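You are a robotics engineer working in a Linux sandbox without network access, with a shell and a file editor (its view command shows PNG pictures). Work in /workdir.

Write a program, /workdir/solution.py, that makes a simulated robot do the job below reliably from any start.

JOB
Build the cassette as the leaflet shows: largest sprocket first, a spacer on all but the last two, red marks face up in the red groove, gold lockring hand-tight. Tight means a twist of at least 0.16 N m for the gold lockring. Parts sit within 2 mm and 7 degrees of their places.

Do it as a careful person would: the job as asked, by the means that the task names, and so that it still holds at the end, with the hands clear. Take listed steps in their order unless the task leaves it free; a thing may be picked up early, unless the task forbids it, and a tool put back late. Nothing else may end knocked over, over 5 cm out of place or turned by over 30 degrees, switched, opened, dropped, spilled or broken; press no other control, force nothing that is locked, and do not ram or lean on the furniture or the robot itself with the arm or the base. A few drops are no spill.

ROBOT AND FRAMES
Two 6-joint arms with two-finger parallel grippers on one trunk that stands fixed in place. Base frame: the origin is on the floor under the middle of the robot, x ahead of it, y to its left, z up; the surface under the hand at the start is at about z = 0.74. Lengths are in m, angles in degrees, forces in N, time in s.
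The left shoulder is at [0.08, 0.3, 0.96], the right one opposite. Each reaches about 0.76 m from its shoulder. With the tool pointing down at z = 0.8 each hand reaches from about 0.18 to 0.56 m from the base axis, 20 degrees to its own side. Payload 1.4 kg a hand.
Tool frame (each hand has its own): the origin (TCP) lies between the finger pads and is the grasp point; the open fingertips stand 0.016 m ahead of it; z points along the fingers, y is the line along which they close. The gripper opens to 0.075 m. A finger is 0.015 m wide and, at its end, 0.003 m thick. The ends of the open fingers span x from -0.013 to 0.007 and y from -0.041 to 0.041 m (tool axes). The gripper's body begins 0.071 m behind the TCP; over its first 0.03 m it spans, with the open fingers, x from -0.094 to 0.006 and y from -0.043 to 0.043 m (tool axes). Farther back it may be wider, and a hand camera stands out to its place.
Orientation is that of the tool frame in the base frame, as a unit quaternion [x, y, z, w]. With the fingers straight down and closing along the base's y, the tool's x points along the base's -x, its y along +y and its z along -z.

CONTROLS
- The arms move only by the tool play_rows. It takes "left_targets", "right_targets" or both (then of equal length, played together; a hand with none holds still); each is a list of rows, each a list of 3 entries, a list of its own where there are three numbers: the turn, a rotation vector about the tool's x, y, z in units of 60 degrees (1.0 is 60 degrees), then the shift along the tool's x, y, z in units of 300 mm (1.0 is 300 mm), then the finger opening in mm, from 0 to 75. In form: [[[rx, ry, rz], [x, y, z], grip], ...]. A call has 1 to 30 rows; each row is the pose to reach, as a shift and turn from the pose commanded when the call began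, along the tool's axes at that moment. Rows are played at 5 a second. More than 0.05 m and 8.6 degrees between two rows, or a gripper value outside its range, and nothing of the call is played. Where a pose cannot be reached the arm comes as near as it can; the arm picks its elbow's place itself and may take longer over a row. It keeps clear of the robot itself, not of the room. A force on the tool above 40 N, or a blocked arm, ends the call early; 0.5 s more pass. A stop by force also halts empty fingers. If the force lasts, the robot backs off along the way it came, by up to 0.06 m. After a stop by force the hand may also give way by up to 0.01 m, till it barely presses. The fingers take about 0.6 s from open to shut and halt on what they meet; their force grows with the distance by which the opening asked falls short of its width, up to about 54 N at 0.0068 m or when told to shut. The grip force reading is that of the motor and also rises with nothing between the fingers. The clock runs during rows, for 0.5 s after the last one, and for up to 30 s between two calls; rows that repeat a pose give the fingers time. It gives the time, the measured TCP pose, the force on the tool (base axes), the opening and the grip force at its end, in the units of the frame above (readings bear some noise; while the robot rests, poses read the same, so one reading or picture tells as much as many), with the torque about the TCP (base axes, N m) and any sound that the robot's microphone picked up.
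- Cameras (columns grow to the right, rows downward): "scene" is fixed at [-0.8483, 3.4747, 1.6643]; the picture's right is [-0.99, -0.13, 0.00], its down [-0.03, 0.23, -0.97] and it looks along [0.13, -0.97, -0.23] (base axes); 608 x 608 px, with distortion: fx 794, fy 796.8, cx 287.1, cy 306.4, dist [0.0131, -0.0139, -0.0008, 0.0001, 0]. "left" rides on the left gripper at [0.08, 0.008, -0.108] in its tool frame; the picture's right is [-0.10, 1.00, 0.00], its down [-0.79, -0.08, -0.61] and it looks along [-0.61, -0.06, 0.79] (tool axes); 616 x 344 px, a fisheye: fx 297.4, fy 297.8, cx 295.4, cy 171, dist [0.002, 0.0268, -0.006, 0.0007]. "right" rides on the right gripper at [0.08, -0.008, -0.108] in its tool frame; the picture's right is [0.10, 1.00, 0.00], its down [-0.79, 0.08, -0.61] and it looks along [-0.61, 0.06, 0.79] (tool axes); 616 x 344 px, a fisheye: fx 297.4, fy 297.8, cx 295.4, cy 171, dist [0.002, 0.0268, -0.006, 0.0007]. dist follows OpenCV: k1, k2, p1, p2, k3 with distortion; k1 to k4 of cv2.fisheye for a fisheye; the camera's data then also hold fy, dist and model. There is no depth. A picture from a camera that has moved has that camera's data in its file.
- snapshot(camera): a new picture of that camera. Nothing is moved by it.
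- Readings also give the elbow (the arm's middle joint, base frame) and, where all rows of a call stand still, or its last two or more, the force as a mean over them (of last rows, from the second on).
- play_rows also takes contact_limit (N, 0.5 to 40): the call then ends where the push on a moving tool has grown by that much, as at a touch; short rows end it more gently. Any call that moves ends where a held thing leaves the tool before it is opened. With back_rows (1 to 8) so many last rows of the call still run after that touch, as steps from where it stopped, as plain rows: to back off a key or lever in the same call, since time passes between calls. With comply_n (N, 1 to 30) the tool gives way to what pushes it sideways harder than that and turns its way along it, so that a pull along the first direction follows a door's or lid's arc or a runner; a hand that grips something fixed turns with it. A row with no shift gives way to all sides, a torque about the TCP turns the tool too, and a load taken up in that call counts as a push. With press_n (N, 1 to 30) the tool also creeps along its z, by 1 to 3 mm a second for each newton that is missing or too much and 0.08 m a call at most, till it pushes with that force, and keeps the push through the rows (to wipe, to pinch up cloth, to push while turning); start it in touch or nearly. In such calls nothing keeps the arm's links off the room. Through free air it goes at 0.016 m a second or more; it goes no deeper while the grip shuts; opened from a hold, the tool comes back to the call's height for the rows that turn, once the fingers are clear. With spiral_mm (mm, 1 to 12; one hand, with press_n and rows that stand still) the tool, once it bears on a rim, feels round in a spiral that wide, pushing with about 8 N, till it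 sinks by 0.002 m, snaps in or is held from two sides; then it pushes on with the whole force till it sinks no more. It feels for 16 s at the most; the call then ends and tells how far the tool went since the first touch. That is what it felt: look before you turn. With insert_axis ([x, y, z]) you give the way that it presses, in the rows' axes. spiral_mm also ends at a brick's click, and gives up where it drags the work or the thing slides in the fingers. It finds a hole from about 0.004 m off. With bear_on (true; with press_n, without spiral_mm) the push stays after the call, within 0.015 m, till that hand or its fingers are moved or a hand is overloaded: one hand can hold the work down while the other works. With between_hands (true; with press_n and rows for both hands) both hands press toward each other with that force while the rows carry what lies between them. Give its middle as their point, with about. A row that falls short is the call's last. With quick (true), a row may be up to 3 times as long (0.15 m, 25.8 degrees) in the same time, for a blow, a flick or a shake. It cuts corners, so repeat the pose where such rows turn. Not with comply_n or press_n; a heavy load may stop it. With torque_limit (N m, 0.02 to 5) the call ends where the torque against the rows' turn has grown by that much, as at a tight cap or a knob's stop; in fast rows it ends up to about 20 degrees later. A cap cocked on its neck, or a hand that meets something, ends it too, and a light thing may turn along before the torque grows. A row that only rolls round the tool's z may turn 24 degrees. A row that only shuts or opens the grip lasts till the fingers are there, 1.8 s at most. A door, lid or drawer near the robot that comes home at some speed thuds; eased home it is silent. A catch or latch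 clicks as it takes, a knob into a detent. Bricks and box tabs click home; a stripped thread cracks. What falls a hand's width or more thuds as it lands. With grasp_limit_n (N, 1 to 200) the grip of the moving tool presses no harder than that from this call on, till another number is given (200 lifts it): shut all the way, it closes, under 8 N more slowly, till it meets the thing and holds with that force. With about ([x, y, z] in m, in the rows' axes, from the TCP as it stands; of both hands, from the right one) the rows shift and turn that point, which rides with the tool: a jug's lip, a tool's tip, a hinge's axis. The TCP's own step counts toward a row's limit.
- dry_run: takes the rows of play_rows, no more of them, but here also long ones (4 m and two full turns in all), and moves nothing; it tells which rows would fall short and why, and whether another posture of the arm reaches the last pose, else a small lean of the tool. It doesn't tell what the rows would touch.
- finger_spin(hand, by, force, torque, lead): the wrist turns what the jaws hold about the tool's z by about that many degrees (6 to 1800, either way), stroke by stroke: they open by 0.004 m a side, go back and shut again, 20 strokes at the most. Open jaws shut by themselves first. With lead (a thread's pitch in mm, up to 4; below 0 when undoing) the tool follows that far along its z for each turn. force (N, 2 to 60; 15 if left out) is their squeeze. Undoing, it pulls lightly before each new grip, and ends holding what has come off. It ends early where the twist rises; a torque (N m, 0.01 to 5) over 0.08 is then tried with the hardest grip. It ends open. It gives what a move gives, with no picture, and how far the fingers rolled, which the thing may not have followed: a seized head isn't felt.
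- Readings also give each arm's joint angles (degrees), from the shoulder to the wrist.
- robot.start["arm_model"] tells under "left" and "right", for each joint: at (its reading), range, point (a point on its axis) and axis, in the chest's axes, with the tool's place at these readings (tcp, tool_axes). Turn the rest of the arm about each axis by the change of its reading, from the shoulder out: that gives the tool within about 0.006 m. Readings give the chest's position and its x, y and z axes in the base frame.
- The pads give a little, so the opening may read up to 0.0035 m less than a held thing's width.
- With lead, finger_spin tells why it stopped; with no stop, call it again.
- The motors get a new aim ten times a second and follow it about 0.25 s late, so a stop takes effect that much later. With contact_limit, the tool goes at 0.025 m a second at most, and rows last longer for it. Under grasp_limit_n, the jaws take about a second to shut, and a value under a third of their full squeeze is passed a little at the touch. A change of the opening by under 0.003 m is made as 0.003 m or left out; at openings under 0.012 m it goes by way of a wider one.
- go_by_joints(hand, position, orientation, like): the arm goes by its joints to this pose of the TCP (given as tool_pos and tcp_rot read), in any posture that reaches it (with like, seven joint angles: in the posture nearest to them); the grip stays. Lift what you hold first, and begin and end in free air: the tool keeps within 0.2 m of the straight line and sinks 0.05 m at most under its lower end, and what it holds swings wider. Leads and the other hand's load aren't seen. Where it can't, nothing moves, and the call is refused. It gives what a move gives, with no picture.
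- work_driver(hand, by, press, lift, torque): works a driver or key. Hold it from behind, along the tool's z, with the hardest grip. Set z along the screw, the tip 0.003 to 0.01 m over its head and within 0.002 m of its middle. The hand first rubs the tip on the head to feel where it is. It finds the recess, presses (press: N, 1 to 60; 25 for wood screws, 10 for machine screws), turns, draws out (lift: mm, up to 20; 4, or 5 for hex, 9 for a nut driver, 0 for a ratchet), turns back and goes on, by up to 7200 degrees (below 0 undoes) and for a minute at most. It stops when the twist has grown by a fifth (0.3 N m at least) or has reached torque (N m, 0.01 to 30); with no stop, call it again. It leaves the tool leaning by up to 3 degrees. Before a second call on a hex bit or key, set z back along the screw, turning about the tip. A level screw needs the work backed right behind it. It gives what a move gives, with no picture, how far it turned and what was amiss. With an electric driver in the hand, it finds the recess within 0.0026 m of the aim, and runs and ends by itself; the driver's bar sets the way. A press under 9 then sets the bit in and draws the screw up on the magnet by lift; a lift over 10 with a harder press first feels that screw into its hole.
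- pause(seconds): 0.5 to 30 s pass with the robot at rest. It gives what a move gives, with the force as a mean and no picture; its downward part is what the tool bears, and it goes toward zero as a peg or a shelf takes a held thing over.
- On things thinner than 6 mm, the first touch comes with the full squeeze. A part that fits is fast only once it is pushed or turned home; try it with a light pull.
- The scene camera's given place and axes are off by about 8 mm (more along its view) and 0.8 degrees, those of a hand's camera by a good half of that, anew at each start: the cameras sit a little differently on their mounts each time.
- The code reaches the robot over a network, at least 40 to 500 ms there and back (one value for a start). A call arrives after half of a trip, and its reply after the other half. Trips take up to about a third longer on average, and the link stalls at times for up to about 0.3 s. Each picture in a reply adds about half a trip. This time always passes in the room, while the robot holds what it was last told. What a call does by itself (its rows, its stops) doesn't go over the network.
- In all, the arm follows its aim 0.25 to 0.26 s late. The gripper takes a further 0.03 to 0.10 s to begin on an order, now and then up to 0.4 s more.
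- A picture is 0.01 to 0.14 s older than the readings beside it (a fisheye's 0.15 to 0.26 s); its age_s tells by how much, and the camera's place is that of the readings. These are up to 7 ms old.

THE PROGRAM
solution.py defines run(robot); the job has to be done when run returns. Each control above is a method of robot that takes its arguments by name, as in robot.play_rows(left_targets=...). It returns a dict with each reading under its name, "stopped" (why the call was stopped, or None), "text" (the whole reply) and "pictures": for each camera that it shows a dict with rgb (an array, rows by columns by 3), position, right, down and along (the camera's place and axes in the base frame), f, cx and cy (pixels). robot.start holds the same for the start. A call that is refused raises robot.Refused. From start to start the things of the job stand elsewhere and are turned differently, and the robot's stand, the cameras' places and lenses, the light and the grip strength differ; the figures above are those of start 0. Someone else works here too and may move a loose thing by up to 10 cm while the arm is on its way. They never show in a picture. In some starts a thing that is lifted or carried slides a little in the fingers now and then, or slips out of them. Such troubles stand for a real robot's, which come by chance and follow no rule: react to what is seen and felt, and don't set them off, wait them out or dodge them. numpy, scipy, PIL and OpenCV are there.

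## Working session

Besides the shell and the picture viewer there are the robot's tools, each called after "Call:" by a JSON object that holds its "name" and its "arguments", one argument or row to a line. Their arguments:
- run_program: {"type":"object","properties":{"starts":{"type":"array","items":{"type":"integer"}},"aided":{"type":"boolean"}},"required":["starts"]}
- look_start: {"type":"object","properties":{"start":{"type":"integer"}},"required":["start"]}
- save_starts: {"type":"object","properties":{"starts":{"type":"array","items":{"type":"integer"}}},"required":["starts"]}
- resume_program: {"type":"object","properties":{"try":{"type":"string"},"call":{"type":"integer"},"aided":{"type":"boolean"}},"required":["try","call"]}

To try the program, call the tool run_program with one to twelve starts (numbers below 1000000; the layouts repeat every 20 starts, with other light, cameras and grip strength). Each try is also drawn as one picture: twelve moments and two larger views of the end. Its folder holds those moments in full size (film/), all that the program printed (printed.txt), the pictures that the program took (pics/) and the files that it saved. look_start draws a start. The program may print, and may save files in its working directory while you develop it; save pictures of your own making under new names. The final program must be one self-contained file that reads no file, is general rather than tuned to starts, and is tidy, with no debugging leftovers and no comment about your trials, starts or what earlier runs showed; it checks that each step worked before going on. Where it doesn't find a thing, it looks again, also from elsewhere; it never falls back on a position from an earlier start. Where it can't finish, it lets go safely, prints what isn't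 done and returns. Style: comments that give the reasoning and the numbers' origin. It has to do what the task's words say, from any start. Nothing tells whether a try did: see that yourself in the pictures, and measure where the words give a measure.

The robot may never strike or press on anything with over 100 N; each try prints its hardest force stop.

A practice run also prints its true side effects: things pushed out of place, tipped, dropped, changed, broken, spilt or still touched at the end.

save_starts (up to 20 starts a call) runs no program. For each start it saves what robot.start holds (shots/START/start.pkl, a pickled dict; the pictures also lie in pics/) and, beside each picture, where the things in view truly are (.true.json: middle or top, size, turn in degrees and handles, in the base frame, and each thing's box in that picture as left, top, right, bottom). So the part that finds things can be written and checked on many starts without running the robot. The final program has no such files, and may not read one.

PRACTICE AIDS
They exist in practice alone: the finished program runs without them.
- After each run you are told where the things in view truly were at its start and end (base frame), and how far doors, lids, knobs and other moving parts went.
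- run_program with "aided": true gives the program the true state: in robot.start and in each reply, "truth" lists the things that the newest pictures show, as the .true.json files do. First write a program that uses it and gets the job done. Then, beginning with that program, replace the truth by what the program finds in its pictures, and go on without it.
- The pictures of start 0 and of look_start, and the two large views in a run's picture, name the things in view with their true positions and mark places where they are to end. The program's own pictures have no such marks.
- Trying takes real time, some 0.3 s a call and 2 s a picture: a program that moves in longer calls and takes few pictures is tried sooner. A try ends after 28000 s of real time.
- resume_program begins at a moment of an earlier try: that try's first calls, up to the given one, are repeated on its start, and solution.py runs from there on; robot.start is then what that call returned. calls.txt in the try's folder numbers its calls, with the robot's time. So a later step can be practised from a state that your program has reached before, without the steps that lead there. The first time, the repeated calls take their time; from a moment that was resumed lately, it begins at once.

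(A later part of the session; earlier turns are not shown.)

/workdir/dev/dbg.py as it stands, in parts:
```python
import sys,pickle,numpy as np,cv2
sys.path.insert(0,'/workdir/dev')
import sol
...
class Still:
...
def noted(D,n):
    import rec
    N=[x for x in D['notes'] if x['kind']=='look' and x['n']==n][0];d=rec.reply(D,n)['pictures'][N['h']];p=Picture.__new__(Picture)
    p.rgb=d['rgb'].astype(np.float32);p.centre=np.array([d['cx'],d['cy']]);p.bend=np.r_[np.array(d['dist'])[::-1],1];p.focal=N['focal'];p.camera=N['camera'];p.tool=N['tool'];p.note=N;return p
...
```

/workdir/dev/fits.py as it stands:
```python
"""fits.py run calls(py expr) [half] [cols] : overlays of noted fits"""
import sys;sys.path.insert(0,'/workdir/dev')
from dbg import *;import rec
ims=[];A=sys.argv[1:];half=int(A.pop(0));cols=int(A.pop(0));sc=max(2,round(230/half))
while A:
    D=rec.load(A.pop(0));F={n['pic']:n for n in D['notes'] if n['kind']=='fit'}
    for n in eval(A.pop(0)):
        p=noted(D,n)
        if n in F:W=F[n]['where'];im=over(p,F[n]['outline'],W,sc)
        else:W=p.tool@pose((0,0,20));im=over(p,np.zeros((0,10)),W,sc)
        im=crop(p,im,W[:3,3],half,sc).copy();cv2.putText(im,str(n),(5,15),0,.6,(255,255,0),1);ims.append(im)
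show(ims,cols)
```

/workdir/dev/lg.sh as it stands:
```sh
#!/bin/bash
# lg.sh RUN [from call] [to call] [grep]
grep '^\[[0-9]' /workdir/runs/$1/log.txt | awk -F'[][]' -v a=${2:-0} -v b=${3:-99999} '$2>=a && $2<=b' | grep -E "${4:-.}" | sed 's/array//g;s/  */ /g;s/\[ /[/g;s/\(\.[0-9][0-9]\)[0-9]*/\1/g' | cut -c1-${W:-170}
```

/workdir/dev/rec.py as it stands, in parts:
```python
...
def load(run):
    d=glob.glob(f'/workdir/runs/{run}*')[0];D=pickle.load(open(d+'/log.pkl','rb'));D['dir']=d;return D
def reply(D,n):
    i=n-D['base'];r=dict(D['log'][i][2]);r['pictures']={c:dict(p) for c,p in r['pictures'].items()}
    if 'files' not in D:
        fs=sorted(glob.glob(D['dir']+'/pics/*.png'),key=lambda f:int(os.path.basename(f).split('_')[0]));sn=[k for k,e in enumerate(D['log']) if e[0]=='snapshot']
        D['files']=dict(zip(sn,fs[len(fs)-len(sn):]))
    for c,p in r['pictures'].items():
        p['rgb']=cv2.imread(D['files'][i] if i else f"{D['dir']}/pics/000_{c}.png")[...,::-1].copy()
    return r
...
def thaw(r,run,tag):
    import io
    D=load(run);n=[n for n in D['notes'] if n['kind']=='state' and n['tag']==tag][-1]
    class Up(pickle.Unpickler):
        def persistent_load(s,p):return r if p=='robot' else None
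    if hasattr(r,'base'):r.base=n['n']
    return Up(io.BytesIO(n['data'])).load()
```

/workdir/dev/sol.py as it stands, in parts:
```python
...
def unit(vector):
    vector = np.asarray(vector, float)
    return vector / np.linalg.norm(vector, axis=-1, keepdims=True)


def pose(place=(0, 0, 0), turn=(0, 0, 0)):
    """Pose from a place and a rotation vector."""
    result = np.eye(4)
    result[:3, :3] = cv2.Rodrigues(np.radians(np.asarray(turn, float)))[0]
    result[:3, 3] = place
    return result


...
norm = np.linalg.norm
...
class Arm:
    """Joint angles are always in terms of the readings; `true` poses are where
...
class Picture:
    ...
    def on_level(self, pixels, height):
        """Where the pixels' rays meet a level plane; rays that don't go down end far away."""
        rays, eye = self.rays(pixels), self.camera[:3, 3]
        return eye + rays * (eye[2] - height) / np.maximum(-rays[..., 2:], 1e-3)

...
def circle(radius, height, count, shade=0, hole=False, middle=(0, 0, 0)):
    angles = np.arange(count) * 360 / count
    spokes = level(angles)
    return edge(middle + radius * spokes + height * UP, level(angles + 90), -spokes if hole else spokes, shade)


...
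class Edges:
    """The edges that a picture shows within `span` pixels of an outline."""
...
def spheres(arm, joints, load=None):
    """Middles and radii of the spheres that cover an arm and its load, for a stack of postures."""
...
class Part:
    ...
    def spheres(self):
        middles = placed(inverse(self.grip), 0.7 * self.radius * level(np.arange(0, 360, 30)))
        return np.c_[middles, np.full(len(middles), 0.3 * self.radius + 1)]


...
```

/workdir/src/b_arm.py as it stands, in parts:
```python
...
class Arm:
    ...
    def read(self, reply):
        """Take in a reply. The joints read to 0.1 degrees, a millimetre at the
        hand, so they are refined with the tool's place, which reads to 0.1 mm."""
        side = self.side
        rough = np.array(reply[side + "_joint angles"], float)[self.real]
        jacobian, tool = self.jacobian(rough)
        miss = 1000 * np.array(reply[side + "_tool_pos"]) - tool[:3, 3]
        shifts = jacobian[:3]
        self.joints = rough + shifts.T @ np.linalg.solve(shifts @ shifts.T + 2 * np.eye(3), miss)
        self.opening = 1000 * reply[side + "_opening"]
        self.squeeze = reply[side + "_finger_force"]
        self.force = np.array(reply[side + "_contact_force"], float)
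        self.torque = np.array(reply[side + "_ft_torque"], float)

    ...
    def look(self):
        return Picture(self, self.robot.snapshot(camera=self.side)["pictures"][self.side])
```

```bash
cd /workdir
W=190 dev/lg.sh 024_start44 58 150 'holds|shift|refind'; W=150 dev/lg.sh 024_start42 58 150 'mark|refind|smallest'; W=150 dev/lg.sh 024_start41 270 300
```

```text
[62] holds 14.0 53.1 [-4.49 -0.19 -0.8 0.09 0.84 -0.3 ]
[67] holds 14.0 53.5 [-0.08 -0.62 -1.81 -0.14 0.5 -0.08]
[70] shift 16 [(np.float64(3.5), [-3.4, -0.2, -0.2, 0.0, -2.2, -0.2], ([8.2, 0.2, -0.5])), (np.float64(3.5), [-3.8, 1.3, -0.7, 0.2, -2.6, 0.3], ([6.6, -0.6, -0.1]))]
[72] shift 19 [(np.float64(5.5), [-4.4, -0.5, -0.7, 0.1, -3.0, -0.3], ([9.6, 1.1, -0.4])), (np.float64(5.5), [-4.3, 1.2, -0.8, 0.2, -3.0, 0.4], ([9.2, -0.8, 0.3]))]
[74] shift 20 [(np.float64(7.5), [-5.3, -0.7, -1.1, 0.1, -3.2, -0.4], ([9.8, 0.1, 0.6])), (np.float64(7.5), [-5.8, 0.9, -1.1, 0.2, -3.2, 0.4], ([9.7, 1. , 0. ]))]
[76] shift 21 [(np.float64(9.5), [-6.7, -0.4, -1.4, 0.1, -3.1, -0.5], ([9.6, 0. , 1.4])), (np.float64(9.5), [-19.5, 0.4, -1.1, 0.3, -0.4, 0.3], ([9.9, -1.1, 2.4]))]
[78] shift 23 [(np.float64(11.5), [-19.0, -0.7, -2.4, 0.0, -0.9, -0.9], ([11.5, -0.6, 0.7])), (np.float64(9.5), [-20.0, 0.5, -1.1, 0.3, -0.7, 0.3], ([10. , -0.2, 0.8]))]
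[80] shift 35 [(np.float64(11.9), [-34.9, -1.8, -1.7, -0.2, -0.3, -0.1], ([8.2, -0.4, 3. ])), (np.float64(9.6), [-28.3, 0.4, -1.4, 0.4, -1.3, 1.1], ([10.5, -1.4, 2. ]))]
[82] shift 44 [(np.float64(11.4), [-37.9, -0.9, -2.7, -0.3, -1.0, 0.1], ([12.6, 0.4, 2. ])), (np.float64(10.8), [-46.6, 0.1, -1.6, 0.4, 0.3, 0.5], ([5.3, -1.2, 1.8]))]
[84] shift 54 [(np.float64(12.5), [-50.4, -1.7, -3.1, -0.2, -0.7, -0.6], ([11.7, 0.3, 2.3])), (np.float64(9.7), [-47.9, -0.2, -1.5, 0.5, -1.3, 0.4], ([10. , -0.7, 1.6]))]
[86] shift 64 [(np.float64(12.9), [-67.7, -2.3, -2.8, -0.5, 0.5, -0.0], ([7.1, 0.2, 4.8])), (np.float64(10.7), [-70.2, 0.1, -1.8, 0.5, 0.9, 0.3], ([4.1, -0.5, 2.5]))]
[88] shift 84 [(np.float64(11.5), [-82.2, -1.5, -2.8, -0.7, -0.3, -0.3], ([8.6, -0.3, 2.9])), (np.float64(8.7), [-82.2, -0.6, -1.7, 0.4, -0.4, 0.5], ([9.4, -2.3, 1.5]))]
[90] shift 93 [(np.float64(11.3), [-93.5, -1.9, -2.9, -0.7, 0.0, -0.3], ([11. , 0.5, 0.8])), (np.float64(8.6), [-91.2, -0.6, -1.7, 0.5, -0.4, 0.6], ([7.3, -1.6, 3. ]))]
[102] refind 8 6.8 [3.09 -2.11 0. 0. 0. 0.48]
[106] holds 14.0 53.2 [-1.61 0.06 -1.37 0.02 0.28 -0.53]
[111] holds 14.0 53.2 [-0.31 -0.33 -0.77 -0.06 0.45 -0.27]
[114] shift 16 [(np.float64(3.5), [3.3, 0.2, -0.2, 0.0, 2.4, -0.1], ([-7.1, 0.6, -0.4])), (np.float64(3.5), [3.0, -0.1, -0.2, 0.0, 2.2, -0.4], ([-7.7, 0.5, 0.3]))]
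[116] shift 19 [(np.float64(5.5), [4.5, 0.0, -0.4, 0.0, 2.8, -0.1], ([-8.9, 0.1, -0.2])), (np.float64(5.5), [4.3, 0.1, -0.3, -0.0, 2.8, -0.5], ([-9.3, 0.9, -0.2]))]
[118] shift 20 [(np.float64(7.5), [5.3, 0.2, -0.2, 0.0, 2.9, -0.0], ([-11.1, 0.5, -2.8])), (np.float64(7.5), [17.7, -0.0, 0.6, 0.1, 0.4, -0.4], ([-6.4, 0.1, -3.8]))]
[120] shift 21 [(np.float64(9.5), [15.9, 0.4, 0.4, -0.0, 1.2, 0.4], ([-9.7, 1.5, -1.8])), (np.float64(7.7), [18.1, -0.0, 0.6, 0.1, 0.6, -0.4], ([-9.2, 0.8, -2.4]))]
[122] shift 32 [(np.float64(10.3), [31.2, 1.6, 0.5, 0.3, 0.1, -0.5], ([-8.2, 1.4, -4.5])), (np.float64(7.9), [26.3, 0.8, 0.2, 0.1, 1.2, -1.3], ([-7.7, 1.2, -2.2]))]
[124] shift 42 [(np.float64(10.0), [42.2, 2.2, 0.4, 0.3, -0.1, -0.6], ([-7.5, 1.7, -3.4])), (np.float64(8.9), [39.7, 0.1, 0.4, -0.3, 0.3, -1.0], ([-8.9, 1.5, -3. ]))]
[126] shift 56 [(np.float64(9.5), [54.1, 2.0, 0.6, 0.4, 0.3, -0.7], ([-7.3, 1.6, -4.5])), (np.float64(9.0), [57.6, -1.5, 0.5, -0.2, -0.3, -0.7], ([-6.2, 0.7, -3.6]))]
[128] shift 70 [(np.float64(9.4), [69.6, 1.0, 0.2, 0.3, 0.1, -0.5], ([-5.9, 0.8, -4.3])), (np.float64(8.0), [71.2, -1.6, 0.2, -0.6, -0.4, -0.6], ([-6.5, 0.6, -3.9]))]
[130] shift 79 [(np.float64(9.1), [73.4, -0.1, 0.2, 0.1, 0.8, 0.1], ([-10.6, -0.8, -1.9])), (np.float64(7.3), [72.7, -1.7, -0.1, -0.8, 1.1, -0.5], ([-10.5, -0.8, -1. ]))]
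[132] shift 79 [(np.float64(10.0), [75.1, -0.5, 0.1, 0.1, 0.9, 0.1], ([-9.8, -0.8, -2.7])), (np.float64(8.4), [74.0, -1.7, 0.2, -0.7, 0.9, -0.8], ([-9.5, -0.2, -2.2]))]
[134] shift 79 [(np.float64(10.5), [75.8, -0.2, 0.2, 0.1, 0.8, 0.1], ([-10. , 0.1, -4. ])), (np.float64(9.2), [78.7, -1.7, 0.3, -0.8, 0.0, -0.7], ([-6.7, 0.7, -3.8]))]
[146] refind 5 3.9 [-2.07 -1.31 0. 0. 0. 0. ]
[148] refind 13 7.7 [-0.22 -0.86 0. 0. 0. 0. ]
[96] refind 6 5.1 [-0.77 -2.86 0. 0. 0. 0.82]
[98] smallest [([18.48, -0.5 , 0. ])] [6.2 0.98 1.19 -0.07 -0.07 -1.22] 1.0
[110] smallest [([-18.32, -1.5 , 0. ])] [8.37 1.72 1.24 -0.12 0.01 5.1 ] 1.0
[112] mark [10.56 5.33 0. ]
[270] SEATED spacer [-0.78 -0.73 -3.47 -0.93 2.82 0. ] 0.64 [('cassette spa', [0.0, 0.0, -18.0], -81.0, 0)]
[270] STATE s21
[272] mark [-4.16 -1.73 0. ]
[276] at pick [0.05 0.51 -0.76 -0.03 -0.05 0.12] 0.0
[277] gripped 1.2 51.2 [0.63 1.14 -1.67 0.17 -0.07 0.11]
[278] lifted 1.2 [-0.1 0.6 -0.9] 21.11
[279] watch [21.07 48.96 49.77 44.62 73.79 100.63] 8 2 181
[281] see_hub [1.09 -5.57 0.47 -0.68 -0.13 0.19] 0.37 1.0 -1.4
[283] refind 3 2.8 [-5.66 -9.45 0. 0. 0. -0.09]
[285] refind 7 4.5 [-2.94 -5.44 0. 0. 0. 0.91]
[285] watch [22.09 51.73 46.71 51.23 78.62 98.42] 3 2 152
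[287] see_hub [3.84 -0.31 -0.59 0.5 -0.35 -0.58] 0.86 0.84 -1.6
[288] STOPPED stopped in row 14 (left hand): the held thing left the tool; the commanded pose is now the measured one time: 729.0
[288] Traceback (most recent call last):
```

```bash
cd /workdir; W=130 dev/lg.sh 024_start43 75 300 'held|down|SEATED|watch|mark|at pick'; echo; W=130 dev/lg.sh 024_start41 75 270 'held|down|SEATED|mark'
```

```text
[76] mark [0.86 2.39 0. ]
[80] at pick [-0.3 -1.41 0.34 0.1 0.01 -0.18] 0.0
[83] watch [17.03 47.75 50.62 49.42 69.1 88.86] 4 1 166
[90] held [-3.38 0.35 2.94 1.36 -0.22 -0.36] 0.99 kin [-2.71 -0.84 -1.67 0.69 -0.79 -0.49] [-0.2 0.7 0.2]
[92] held [-0.19 0.07 -15.85 0.86 0.14 -11.37] 0.69 kin [0.71 0.91 0.35 0.57 0.42 -11.17] [1.5 -1.4 -1.4]
[93] down -34.1 aim -35.0 -37.0 [-1.7 0.3 0.5] [0. 0.04 0.03]
[99] SEATED 32-tooth sprocket [0.02 0.14 0.93 0.46 -0.13 -0.44] 0.75 [('thirty-two-t', [0.0, 0.0, -34.0], 90.0, 0)]
[107] at pick [-0.46 0.57 -0.82 0.22 0.24 -0.03]
[114] watch [13.95 51.84 54.19 49.48 49.51 105.1 ] 16 12 170
[119] held [-1.92 -1.67 6.78 1.21 -4.36 0. ] 0.75 kin [-2.78 -0.96 -3.33 1.28 -4.19 -0. ] [-1. 0.2 0.6]
[121] held [-1. 0.15 -17.02 -0.23 0.23 -0.29] 0.65 kin [-0.39 -0.06 -0.39 0.01 0.23 -0. ] [1.8 -0.9 0.5]
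[122] down -29.5 aim -30.70 -32.7 [0.3 -1.3 0.9] [0.04 0.01 -0.01]
[128] SEATED spacer [-1.07 0.22 -3.67 3.54 0.92 -0. ] 0.51 [('cassette spa', [0.0, 0.0, -32.0], -97.0, 0)]
[130] mark [-0.11 -1.56 0. ]
[132] at pick [-0.73 -0.79 0.02 -0.14 0.02 0.03] 0.0
[135] watch [23.89 47.41 49.29 44.33 63.59 109.1 ] 12 1 212
[142] held [2.56 0.43 6.33 -1.03 -0.85 0.98] 0.91 kin [1.89 0.13 1.71 -0.7 -1.16 0.55] [-1.4 -0.5 0.2]
[144] held [2.04 -1.31 0.24 1.78 -1.99 -0.68] 0.86 kin [1.7 -2.04 0.38 -0.1 -0.15 -0.31] [2.1 0.2 -0.1]
[147] held [0.65 -1.3 11.23 -0.07 0.3 -0.15] 0.93 kin [1.11 -1.62 -0.14 -0.09 0.1 -0.22] [0.6 0.8 -0.1]
[149] held [-0.44 -0.52 -14.94 -0.11 -0.62 -0.28] 0.65 kin [0.59 -0.43 0.31 -0.28 -0.44 -0.14] [1.4 1.1 -1.7]
[150] down -27.5 aim -27.20 -29.20 [0.9 0.3 0.5] [-0.01 0.03 -0.03]
[156] SEATED 28-tooth sprocket [-0.04 -0.42 0.06 -0.05 0.37 -0.04] 0.48 [('twenty-eight', [0.0, 0.0, -29.0], 90.0, 0)]
[163] at pick [-0.65 0.49 -0.85 -0.29 -0.02 0.17]
[170] watch [20.8 57.1 41.89 49.44 56.07 112.59] 16 11 179
[175] held [0.85 2.86 10.17 0.92 -1.37 0.03] 0.83 kin [0.06 2.09 -3.56 0.64 -0.98 -0. ] [0. 0.2 0. ]
[177] held [-0.91 -0.72 -20.22 0.22 -0.2 0.02] 0.58 kin [0.15 -0.25 -1.62 0.35 -0.44 -0. ] [1.8 -0.3 0.1]
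[178] down -27.1 aim -25.90 -27.90 [-0.1 -0.4 0.3] [-0.04 0.05 0. ]
[184] SEATED spacer [-0.46 -0.89 -4.65 0.54 1.16 0. ] 0.61 [('cassette spa', [0.0, 0.0, -27.0], -80.0, 0)]
[186] mark [-1.47 0.5 0. ]
[188] at pick [-0.89 1.12 0.02 -0.11 -0.03 -0.23] 0.0
[191] watch [16.72 40.57 58.22 46.97 73.58 96.8 ] 7 1 190
[198] held [-0.81 -0.47 5.35 0.68 -0.14 -0.56] 0.91 kin [-1.59 -0.46 -1.79 0.3 -0.12 -0.65] [-0.9 0.4 1. ]
[200] held [-0.73 0.63 -1.6 -0.77 -2.04 0.93] 0.92 kin [0.48 1.19 0.81 0.73 -0.61 0.26] [1.5 -0.7 1.6]
[203] held [-0.81 -0.15 14.08 -0.07 -0.42 0.01] 0.89 kin [0.22 0.11 0.02 0.33 -0.21 0. ] [0.2 0.8 0.3]
[205] held [-1.03 0.98 -1.67 -1.62 -2.13 0.55] 0.92 kin [-0.43 0.53 0.74 -0.02 -0.64 0.13] [0.6 -1.1 1.7]
[208] held [-0.82 -0.55 12.19 -0.4 -0.67 -0.21] 0.91 kin [-0.9 -0.38 -0.25 0.03 -0.39 -0.06] [0.7 0.9 0.2]
[210] held [-0.66 0.55 -6.44 -0.68 -0.73 0.44] 0.91 kin [0.84 1.45 0.65 0.25 -0.09 0.23] [1.1 -1.1 -0.4]
[211] down -23.0 aim -22.40 -24.40 [-0.9 0.5 0.3] [0.01 0.04 0.03]
[217] SEATED 24-tooth sprocket [-0.64 0.61 -0.1 1.49 -0.15 -0.35] 0.59 [('twenty-four-', [0.0, 0.0, -25.0], 90.0, 0)]
[225] at pick [-1.63 -0.22 -0.23 0.08 -0.23 -0.08]
[232] watch [14.33 52.64 48.95 58.56 55.35 106.41] 16 12 171
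[237] held [-3.09 -0.12 3.25 -0.19 -3.02 0.36] 0.71 kin [-2.19 -1.27 -3.93 -0.49 -3.11 -0.01] [-1.1 0.3 0.3]
[239] held [-1.19 0.36 -18.56 0.46 0.19 0.2 ] 0.66 kin [-0.76 -0.63 -0.48 0.02 0.3 0. ] [2.3 -0.3 -0.8]
[240] down -21.8 aim -21.1 -23.1 [-0.2 0.1 2.2] [0.04 0.01 0.04]
[246] SEATED spacer [-0.85 0.51 -4.85 2.14 2.21 -0. ] 0.65 [('cassette spa', [0.0, 0.0, -22.0], -96.0, 0)]
[248] mark [0.19 -0.63 0. ]
[250] at pick [0.84 0.35 1.4 0.04 -0.19 0.07] 0.0
[253] watch [23.74 53.57 36.12 54.47 75.75 99.11] 7 1 184

[87] held [-0.33 -2.24 1.44 1.88 0.35 -1. ] 1.0 kin [-0.52 -1.83 -1.5 0.96 -0.13 -0.94] [-0.3 0.9 0.4]
[89] held [-0.01 -0.31 -10.42 -0.19 -0.96 0.03] 0.91 kin [1.18 1.72 0.03 -0.09 -0.28 0.18] [1.2 -0.7 -1.8]
[90] down -21.3 aim -35.0 -23.0 [-0.1 -0.2 -1.5] [0.04 0.09 -0.02]
[96] SEATED 32-tooth sprocket [-0.26 0.01 -0.17 0.54 0.11 0.01] 0.84 [('thirty-two-t', [0.0, 0.0, -34.0], 90.0, 0)]
[113] held [0.34 -4.18 2.84 -0.21 -1.77 -0.23] 0.83 kin [-0.44 -3.53 -3.75 -0.01 -2.24 0. ] [-1. 1.4 -0.3]
[115] held [-0.94 0.59 -18.28 -0.33 0.3 -0.28] 0.51 kin [-0.09 0.99 -0.99 -0.15 0.21 -0. ] [1.8 -0.8 -0.3]
[116] down -31.2 aim -30.70 -32.7 [-0.6 0.8 0.7] [0. 0.01 0.02]
[122] SEATED spacer [-0.75 0.9 -3.54 1.56 3.15 0. ] 0.51 [('cassette spa', [0.0, 0.0, -32.0], -97.0, 0)]
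[124] mark [-0.76 -1.87 0. ]
[136] held [3.39 6.9 5.39 -2.05 -0.21 0.79] 0.81 kin [3.21 5.99 0.23 -1.27 -0.79 0.98] [-0.1 -0.7 0.3]
[138] held [-0.38 -0.61 -14.1 -0.06 -0.91 0.29] 0.66 kin [0.73 -1.22 0.24 -0.6 -0.31 0.02] [2.1 2.7 -2.2]
[139] down -27.0 aim -27.20 -29.20 [-1.9 -0.5 0.8] [-0.04 0.03 0.04]
[145] SEATED 28-tooth sprocket [-0.45 -0.44 -1.33 0.14 0.02 0.38] 0.48 [('twenty-eight', [0.0, 0.0, -29.0], 90.0, 0)]
[165] held [0.14 2.85 9.95 -0.54 -0.51 -0.09] 0.85 kin [1.73 4.57 1.33 -0.26 -0.68 0.01] [4.5 3.1 1. ]
[167] held [-1. -0.75 -13.79 -0.03 0.31 0.02] 0.57 kin [-0.34 -0.16 -0.29 -0.05 0.48 0. ] [1.1 1.7 0.4]
[168] down -22.5 aim -25.90 -27.90 [-0.9 -0.3 2.1] [0.01 0.01 -0.03]
[174] SEATED spacer [-0.43 -0.61 -3.76 -1.92 0.12 0. ] 0.58 [('cassette spa', [0.0, 0.0, -27.0], -85.0, 0)]
[176] mark [-2.02 0.01 0. ]
[188] held [3.04 -1.37 6.94 0.61 -1.07 -0.92] 0.91 kin [4.04 -1.09 -0.94 0.35 -1.07 -0.71] [-0.4 0. -0.3]
[190] held [-0.54 0.48 -18.07 -0.14 -0.06 0.21] 0.71 kin [0.59 0.72 -0.74 -0.26 -0.04 -0.01] [2.8 -2.1 -1.3]
[191] down -22.9 aim -22.40 -24.40 [1.2 0.1 0.9] [-0.02 0.02 0.06]
[197] SEATED 24-tooth sprocket [-0.4 0.27 0.26 0.4 -0.51 0.33] 0.59 [('twenty-four-', [0.0, 0.0, -25.0], 90.0, 0)]
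[213] held [-1.46 -1.03 4.24 -0.62 -2.11 0.2 ] 0.89 kin [-1.43 -1.56 -4.19 -0.77 -2. 0. ] [0.1 -0.1 0.7]
[215] held [-0.89 0.67 -17.2 0.12 0.4 0.12] 0.69 kin [-0.53 -0.93 -0.45 -0.08 0.15 0. ] [1.3 -1.4 0.5]
[216] down -23.3 aim -21.1 -23.1 [0.1 -0.6 1.1] [0.06 -0.03 0.06]
[222] SEATED spacer [-0.9 0.81 -4.75 1.33 2.32 -0. ] 0.7 [('cassette spa', [0.0, 0.0, -22.0], -98.0, 0)]
[224] mark [-0.73 -1.08 0. ]
[236] held [4.1 2.04 5.82 -0.97 -0.44 0.62] 0.78 kin [5.34 2.74 0.59 -0.57 -0.65 0.7 ] [-1.3 -1.2 0.5]
[238] held [-0.13 0.15 -16.72 -1.94 1.71 17.02] 0.57 kin [1.02 0.27 0.07 -1.43 1.92 16.83] [3.7 1.5 -1.2]
[239] down -17.8 aim -17.6 -19.6 [-0.4 -0.5 0.9] [-0.05 0.03 -0.05]
[245] SEATED 21-tooth sprocket [-0.75 -0.77 1.93 -0.56 -0.13 0.54] 0.51 [('twenty-one-t', [0.0, 0.0, -20.0], 90.0, 0)]
[261] held [-1.45 3.4 7.08 0.05 -1.48 0.01] 0.78 kin [-0.93 1.69 -3.28 0.02 -1.53 -0.02] [0.5 -0.3 0.6]
[263] held [-0.65 -0.23 -16.97 -0.88 0.31 0.2 ] 0.47 kin [-0.53 -0.25 0.12 -0.47 0.85 -0. ] [2.1 1.4 0.7]
[264] down -17.4 aim -16.3 -18.3 [-0.9 -1.5 1.4] [0. -0.04 0. ]
[270] SEATED spacer [-0.78 -0.73 -3.47 -0.93 2.82 0. ] 0.64 [('cassette spa', [0.0, 0.0, -18.0], -81.0, 0)]
```

```bash
cd /workdir; cat > /tmp/r.py <<'E'
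import sys;sys.path.insert(0,'/workdir/dev')
from dbg import *;import rec
def dump(run,a,b,h):
    D=rec.load(run);A=Arm(Still(dict(D['log'][0][2],pictures=rec.reply(D,0)['pictures'])),h)
    for i in range(a,min(b,len(D['log']))):
        n,kw,r=D['log'][i]
        if n=='snapshot':continue
        ex={k:v for k,v in r.items() if k not in D['log'][0][2] and k not in('truth',) and 'mean' not in k}
        print(i,n,[(k[:4],len(v)) for k,v in kw.items() if 'targets' in k],r['time'],r[h+'_tool_pos'],r[h+'_joint angles'],r[h+'_opening'],r[h+'_contact_force'],str(ex)[:400])
    return D
dump('024_start43',252,260,'right')
dump('024_start41',277,290,'left')
E
timeout 200 python /tmp/r.py
```

```text
252 play_rows [('righ', 18)] 531.6 [0.4354, -0.2725, 0.8649] [-2.7, 30.1, 0.0, 93.1, 59.5, 89.6, 83.0] 0.0013 [-1.5, -0.1, -0.9] {"right joints allow a turn about the tool's z of": [30.0, -210.0]}
253 play_rows [('righ', 8)] 533.8 [0.4341, -0.2722, 0.8822] [-2.6, 28.8, 0.0, 91.0, 63.0, 89.7, 83.1] 0.0013 [1.2, 0.9, 0.0] {"right joints allow a turn about the tool's z of": [30.0, -210.0]}
254 play_rows [('left', 20)] 538.7 [0.4342, -0.2722, 0.8824] [-2.6, 28.8, 0.0, 91.0, 63.0, 89.7, 83.1] 0.0013 [0.9, -0.4, -1.3] {"left joints allow a turn about the tool's z of": [10.0, -10.0]}
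256 play_rows [('righ', 30)] 545.4 [0.5554, -0.1204, 0.9143] [24.8, 26.1, 0.0, 102.5, -1.4, 107.2, 5.4] 0.0013 [0.3, 0.2, -0.4] {"right joints allow a turn about the tool's z of": [110.0, -20.0]}
257 play_rows [('righ', 30)] 546.8 [0.5629, -0.1003, 0.9316] [27.8, 26.0, 0.0, 103.5, -8.7, 109.2, -3.5] 0.0013 [2.8, 1.0, -0.5] {'right hand out of reach, approached as far as the arm can': 'row 4 (row 4: the arm would meet the other arm; short by 0.005 m and 2.0 degrees)', "right joints allow a turn about the tool's z of": [120.0, 0.0]}
258 play_rows [('righ', 4)] 548.2 [0.5609, -0.0946, 0.941] [28.7, 24.8, 0.0, 105.5, -12.2, 109.6, -6.3] 0.0013 [2.1, 0.0, -0.8] {"right joints allow a turn about the tool's z of": [120.0, -10.0]}
277 play_rows [('left', 6)] 698.9 [0.4007, 0.2652, 0.8341] [-2.3, 21.3, 0.0, 114.3, 41.7, 88.5, 87.2] 0.0012 [-0.1, -0.4, -0.1] {"left joints allow a turn about the tool's z of": [210.0, -30.0]}
278 play_rows [('left', 18)] 703.5 [0.4018, 0.2647, 0.8553] [-2.2, 19.3, 0.0, 111.6, 46.6, 88.4, 87.7] 0.0012 [-0.1, 0.6, -0.9] {"left joints allow a turn about the tool's z of": [220.0, -20.0]}
279 play_rows [('left', 8)] 706.0 [0.3992, 0.2641, 0.8775] [-2.2, 17.0, 0.0, 109.1, 51.8, 88.4, 87.5] 0.0012 [0.8, -0.2, -2.0] {"left joints allow a turn about the tool's z of": [210.0, -30.0]}
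280 play_rows [('righ', 21)] 711.6 [0.3994, 0.2641, 0.8778] [-2.2, 17.0, 0.0, 109.0, 51.8, 88.4, 87.5] 0.0012 [0.4, -0.7, -1.7] {"right joints allow a turn about the tool's z of": [10.0, -30.0]}
282 play_rows [('righ', 18)] 716.8 [0.3996, 0.2641, 0.878] [-2.2, 17.0, 0.0, 109.0, 51.8, 88.4, 87.5] 0.0012 [-0.2, -0.1, 0.0] {"right joints allow a turn about the tool's z of": [110.0, -140.0]}
284 play_rows [('righ', 7)] 719.8 [0.3997, 0.2642, 0.8782] [-2.2, 17.0, 0.0, 109.0, 51.8, 88.4, 87.5] 0.0012 [0.0, -0.9, -0.3] {"right joints allow a turn about the tool's z of": [70.0, -180.0]}
286 play_rows [('righ', 14)] 724.7 [0.3999, 0.2642, 0.8784] [-2.2, 17.0, 0.0, 109.0, 51.8, 88.4, 87.5] 0.0012 [-0.8, -0.7, -0.2] {"right joints allow a turn about the tool's z of": [10.0, -30.0]}
288 play_rows [('left', 30)] 729.0 [0.4442, 0.2228, 0.8671] [10.1, 17.9, 0.0, 111.1, 29.6, 98.6, 50.6] 0.0 [-0.7, 0.4, 1.2] {"left joints allow a turn about the tool's z of": [180.0, -60.0], 'stopped in row 14 (left hand)': 'the held thing left the tool; the commanded pose is now the measured one'}
```

View /workdir/runs/024_start41/film.png

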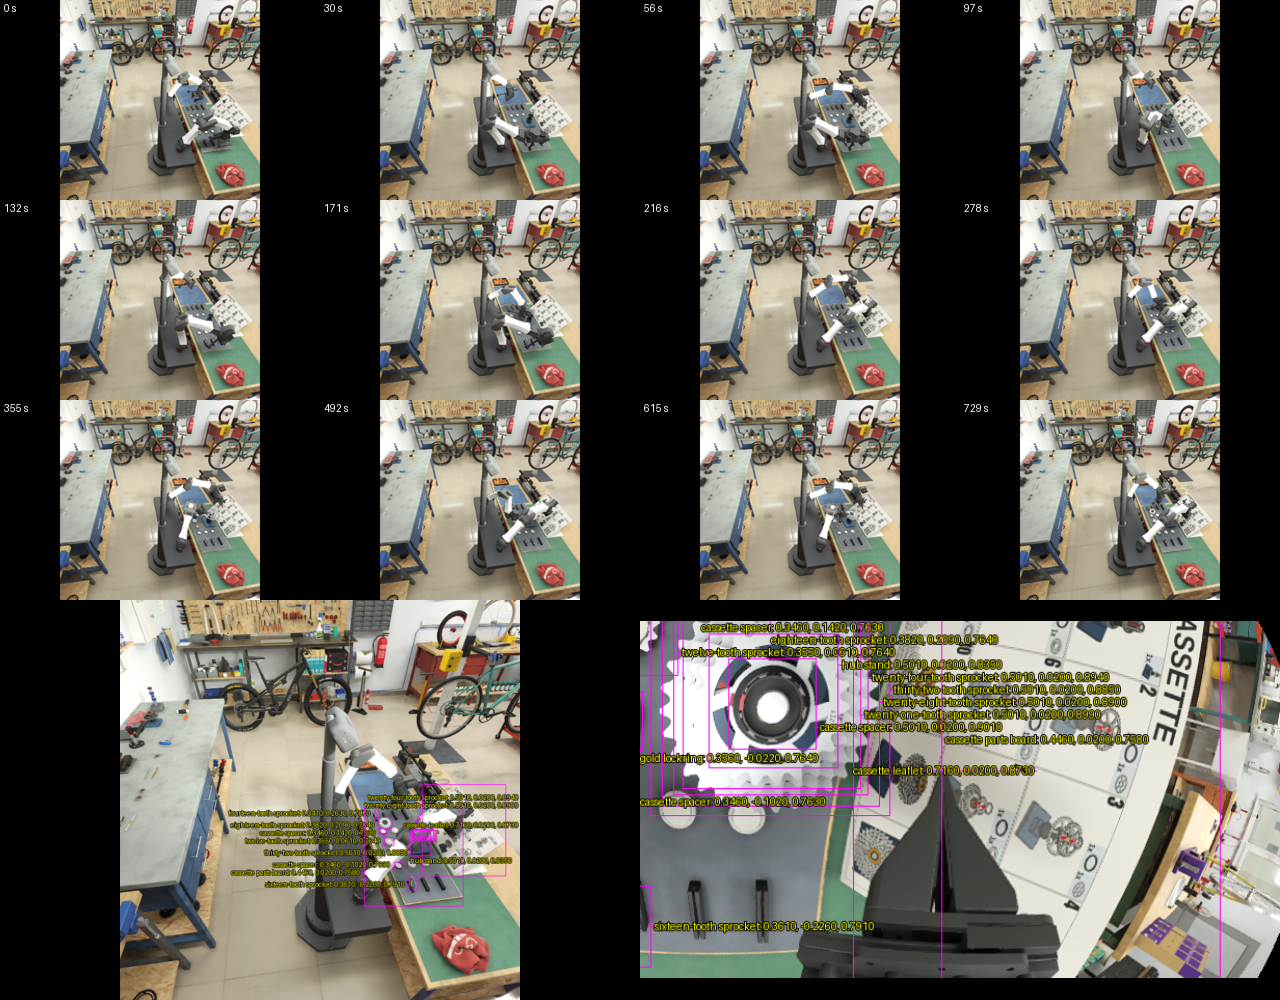

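```bash
cd /workdir; cat > /tmp/r.py <<'E'
import sys;sys.path.insert(0,'/workdir/dev')
from dbg import *;import rec,glob
D=rec.load('024_start43');J=rec.thaw(type('R',(),{})(),'024_start43','s24');L,R=J.arms['left'],J.arms['right']
r=D['log'][257][2];L.read(r);R.read(r);L.grip=R.grip=0
print(L.joints,R.joints,L.offset,R.offset)
for k in(1,0):
    L.offset=L.offset*k;R.offset=R.offset*k
    a,ra=spheres(L,L.joints);b,rb=spheres(R,R.joints);g=norm(a[:,None]-b,axis=2)-ra[:,None]-rb
    for i in np.argsort(g.ravel())[:4]:i,j=divmod(i,len(rb));print(k,i,j,g[i,j].round(),a[i],b[j])
for f in sorted(glob.glob('/workdir/runs/0[12]*/log.pkl')):
    try:D=pickle.load(open(f,'rb'))
    except Exception:continue
    if not isinstance(D['log'][0],tuple):continue
    for i,(n,kw,r) in enumerate(D['log']):
        for k in r:
            if 'out of reach' in k:print(f[14:25],i,k[:6],str(r[k])[:150])
E
timeout 250 python /tmp/r.py | head -40; W=200 dev/lg.sh 024_start41 58 58;W=200 dev/lg.sh 024_start42 58 58;W=200 dev/lg.sh 024_start43 58 58; for s in 41 43; do W=100 dev/lg.sh 024_start$s 58 300 'see_hub|peg '|cut -d' ' -f1-12; done
```

```text
[23.81 52.81 37.25 53.96 75.89 99.09] [ 27.74  26.06 103.52  -8.69 109.21  -3.5 ] [-1.57  0.05  0.17 -0.62 -0.81 -1.01] [ 0.52  0.42 -0.68 -1.77  0.37  3.66]
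1 8 26 40.0 [ 509.63  -33.76 1119.3 ] [ 446.34  -92.43 1067.28]
1 8 2 43.0 [ 509.63  -33.76 1119.3 ] [ 524.4   -62.68 1031.42]
1 11 2 49.0 [ 586.96    7.93 1012.  ] [ 524.4   -62.68 1031.42]
1 12 2 51.0 [ 578.11   28.12 1026.11] [ 524.4   -62.68 1031.42]
0 8 26 33.0 [ 502.6   -46.38 1119.71] [ 445.57  -97.37 1064.47]
0 11 2 39.0 [ 579.09   -4.49 1011.88] [ 521.58  -67.15 1024.24]
0 12 2 41.0 [ 570.49   15.66 1026.19] [ 521.58  -67.15 1024.24]
0 16 2 43.0 [ 587.23   -6.4  1017.37] [ 521.58  -67.15 1024.24]
024_start43 257 right  row 4 (row 4: the arm would meet the other arm; short by 0.005 m and 2.0 degrees)
[58] pegs 7 105 [0.21 0.54 0.84]
[58] floors 7 [-162.4 -161.78 -161.17 -162.12 -161.03 -160.82 -160.65]
[58] hub [504.27 41.15 918.02] 2.12 [-145.88 41.57 -153.09] [([-2.4 , 0.1 , 0.57, 1.62, 1.72, 0.35]), ([1.68, 0.64, -0.88, -2.87, -1.41, 1.23])]
[58] STATE survey
[58] pegs 7 109 [0.23 0.47 1.18]
[58] floors 7 [-162.82 -161.54 -161.76 -161.85 -160.26 -160.93 -160.83]
[58] hub [554.21 -42.12 916.75] -0.81 [-145.29 42.96 -152.89] [([1.18, -0.14, 0.25, -2.61, 0.36, 1.24]), ([-1.67, 0.67, -0.04, 1.21, 0.44, -2.61])]
[58] STATE survey
[58] pegs 7 95 [0.16 0.32 0.75]
[58] floors 7 [-162.67 -161.01 -162.66 -161.92 -161.27 -161.08 -160.83]
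[58] hub [508.84 -21.56 917.59] 1.35 [-144.89 43. -153.07] [([-1.57, 0.05, 0.17, -0.62, -0.81, -1.01]), ([0.52, 0.42, -0.68, -1.77, 0.37, 3.66])]
[58] STATE survey
[82] see_hub [-0.38 -0.29 0.23 -0.34 0.05 0.49] 0.89 1.0 -0.2
[98] peg [1.96 0.34 0.58 -0.07 0.07 -0. ] 0.9
[110] see_hub [1.16 -0.33 0.52 0.08 -0.06 -0.61] 0.64 0.94 -2.3
[131] see_hub [0.72 4.61 0.93 -0.2 0.45 0.35] 0.73 1.0 3.3
[147] peg [0.46 -1.67 -0.15 -0.04 0.04 0. ] 0.96
[162] see_hub [-0.34 -0.22 -0.31 0.02 0.6 -0.08] 0.55 0.94 2.7
[183] see_hub [0.63 -5.33 -0.23 -0.03 0.92 -0.27] 0.86 0.94 0.5
[199] peg [-0.94 1.15 0.9 -0.08 0.03 0. ] 0.9
[210] see_hub [-1.24 0.28 -0.56 -0.26 0.17 -0.03] 0.68 0.84 1.1
[231] see_hub [1.8 5.1 0.16 -0.4 0.24 0.39] 0.94 1.0 1.0
[247] peg [-0.16 -1.98 -0.25 -0.05 0.03 0. ] 0.96
[258] see_hub [-1.8 -0.01 -1.51 0.7 0.05 -0.19] 0.58 0.97 3.0
[281] see_hub [1.09 -5.57 0.47 -0.68 -0.13 0.19] 0.37 1.0 -1.4
[287] see_hub [3.84 -0.31 -0.59 0.5 -0.35 -0.58] 0.86 0.84 -1.6
[85] see_hub [-0.59 -0.08 0.38 -0.34 0.04 0.02] 0.78 1.0 1.3
[101] peg [1.65 -1.49 0.97 -0.03 0.02 0. ] 0.88
[116] see_hub [0.71 -0.93 0.43 -0.06 0.38 0.04] 0.61 0.97 2.3
[137] see_hub [2.26 3.32 1.32 -0.11 0.64 0.18] 0.8 0.94 0.2
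[158] peg [-0.81 -2.25 0.41 -0.01 -0.04 -0. ] 0.92
[172] see_hub [-0.4 -0.11 1.15 -0.26 0.64 -0.02] 0.67 0.94 0.4
[193] see_hub [-1.13 -4.32 0.36 -0.54 0.34 0.09] 0.62 1.0 3.6
[219] peg [1.34 2.24 0.85 -0.06 -0.01 0. ] 0.94
[234] see_hub [-0.89 0.62 0.86 -0.1 0.42 -0.31] 0.55 0.91 1.6
[255] see_hub [2.5 4.69 0.6 0.01 -0.13 -0.02] 0.92 0.97 1.9
```

```bash
cd /workdir; cat > /tmp/r.py <<'E'
import sys;sys.path.insert(0,'/workdir/dev')
from dbg import *;import rec
# radii of seated spacers at their known height
for run,calls in (('024_start43',[128,184,246]),('024_start41',[122,174,222,270])):
    D=rec.load(run);F={n['pic']:n for n in D['notes'] if n['kind']=='fit'};log=open(D['dir']+'/log.txt').read().split('\n')
    for n in calls:
        p=noted(D,n);l=[x for x in log if x.startswith(f'[{n}] SEATED')][0];dz=float(l.split('[')[2].split()[2]);W=F[n]['where']
        ray=unit(p.camera[:3,3]-W[:3,3]);W=pose(W[:3,3]-ray*dz/ray[2])
        out=[]
        for r,h in((21.2,False),(17.6,True)):
            o=circle(r,0,72,-1,h);e=Edges(p,o,W,2.5);q=p.on_level(e.pixels,W[2,3])-W[:3,3];k=e.trust>.5
            A=np.c_[unit(q[k,:2]),np.ones(k.sum())];x=np.linalg.lstsq(A,norm(q[k,:2],axis=1),rcond=None)[0];out+=[k.sum(),x,(A@x-norm(q[k,:2],axis=1)).std().round(2)]
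        print(run,n,*out)
E
timeout 250 python /tmp/r.py;  timeout 100 python dev/fits.py 55 4 024_start41 "[222,270,245,287]" 024_start43 "[237,239,200,205]"
```

```text
024_start43 128 72 [-0.15  0.26 21.24] 0.4 39 [-0.26  0.73 18.39] 0.69
024_start43 184 72 [-0.15 -0.08 21.08] 0.34 60 [-0.55 -0.55 17.88] 0.61
024_start43 246 72 [-0.25  0.06 21.12] 0.33 52 [ 0.11 -0.02 17.7 ] 0.57
024_start41 122 72 [-0.37  0.25 21.32] 0.43 42 [-0.42  0.75 18.02] 0.73
024_start41 174 72 [-0.08  0.   21.1 ] 0.4 66 [-0.42 -0.42 18.08] 0.75
024_start41 222 72 [-0.39  0.1  21.19] 0.33 62 [-0.09  0.05 17.58] 0.74
024_start41 270 72 [-0.32 -0.1  21.28] 0.28 66 [ 0.15  0.18 17.33] 0.71
```

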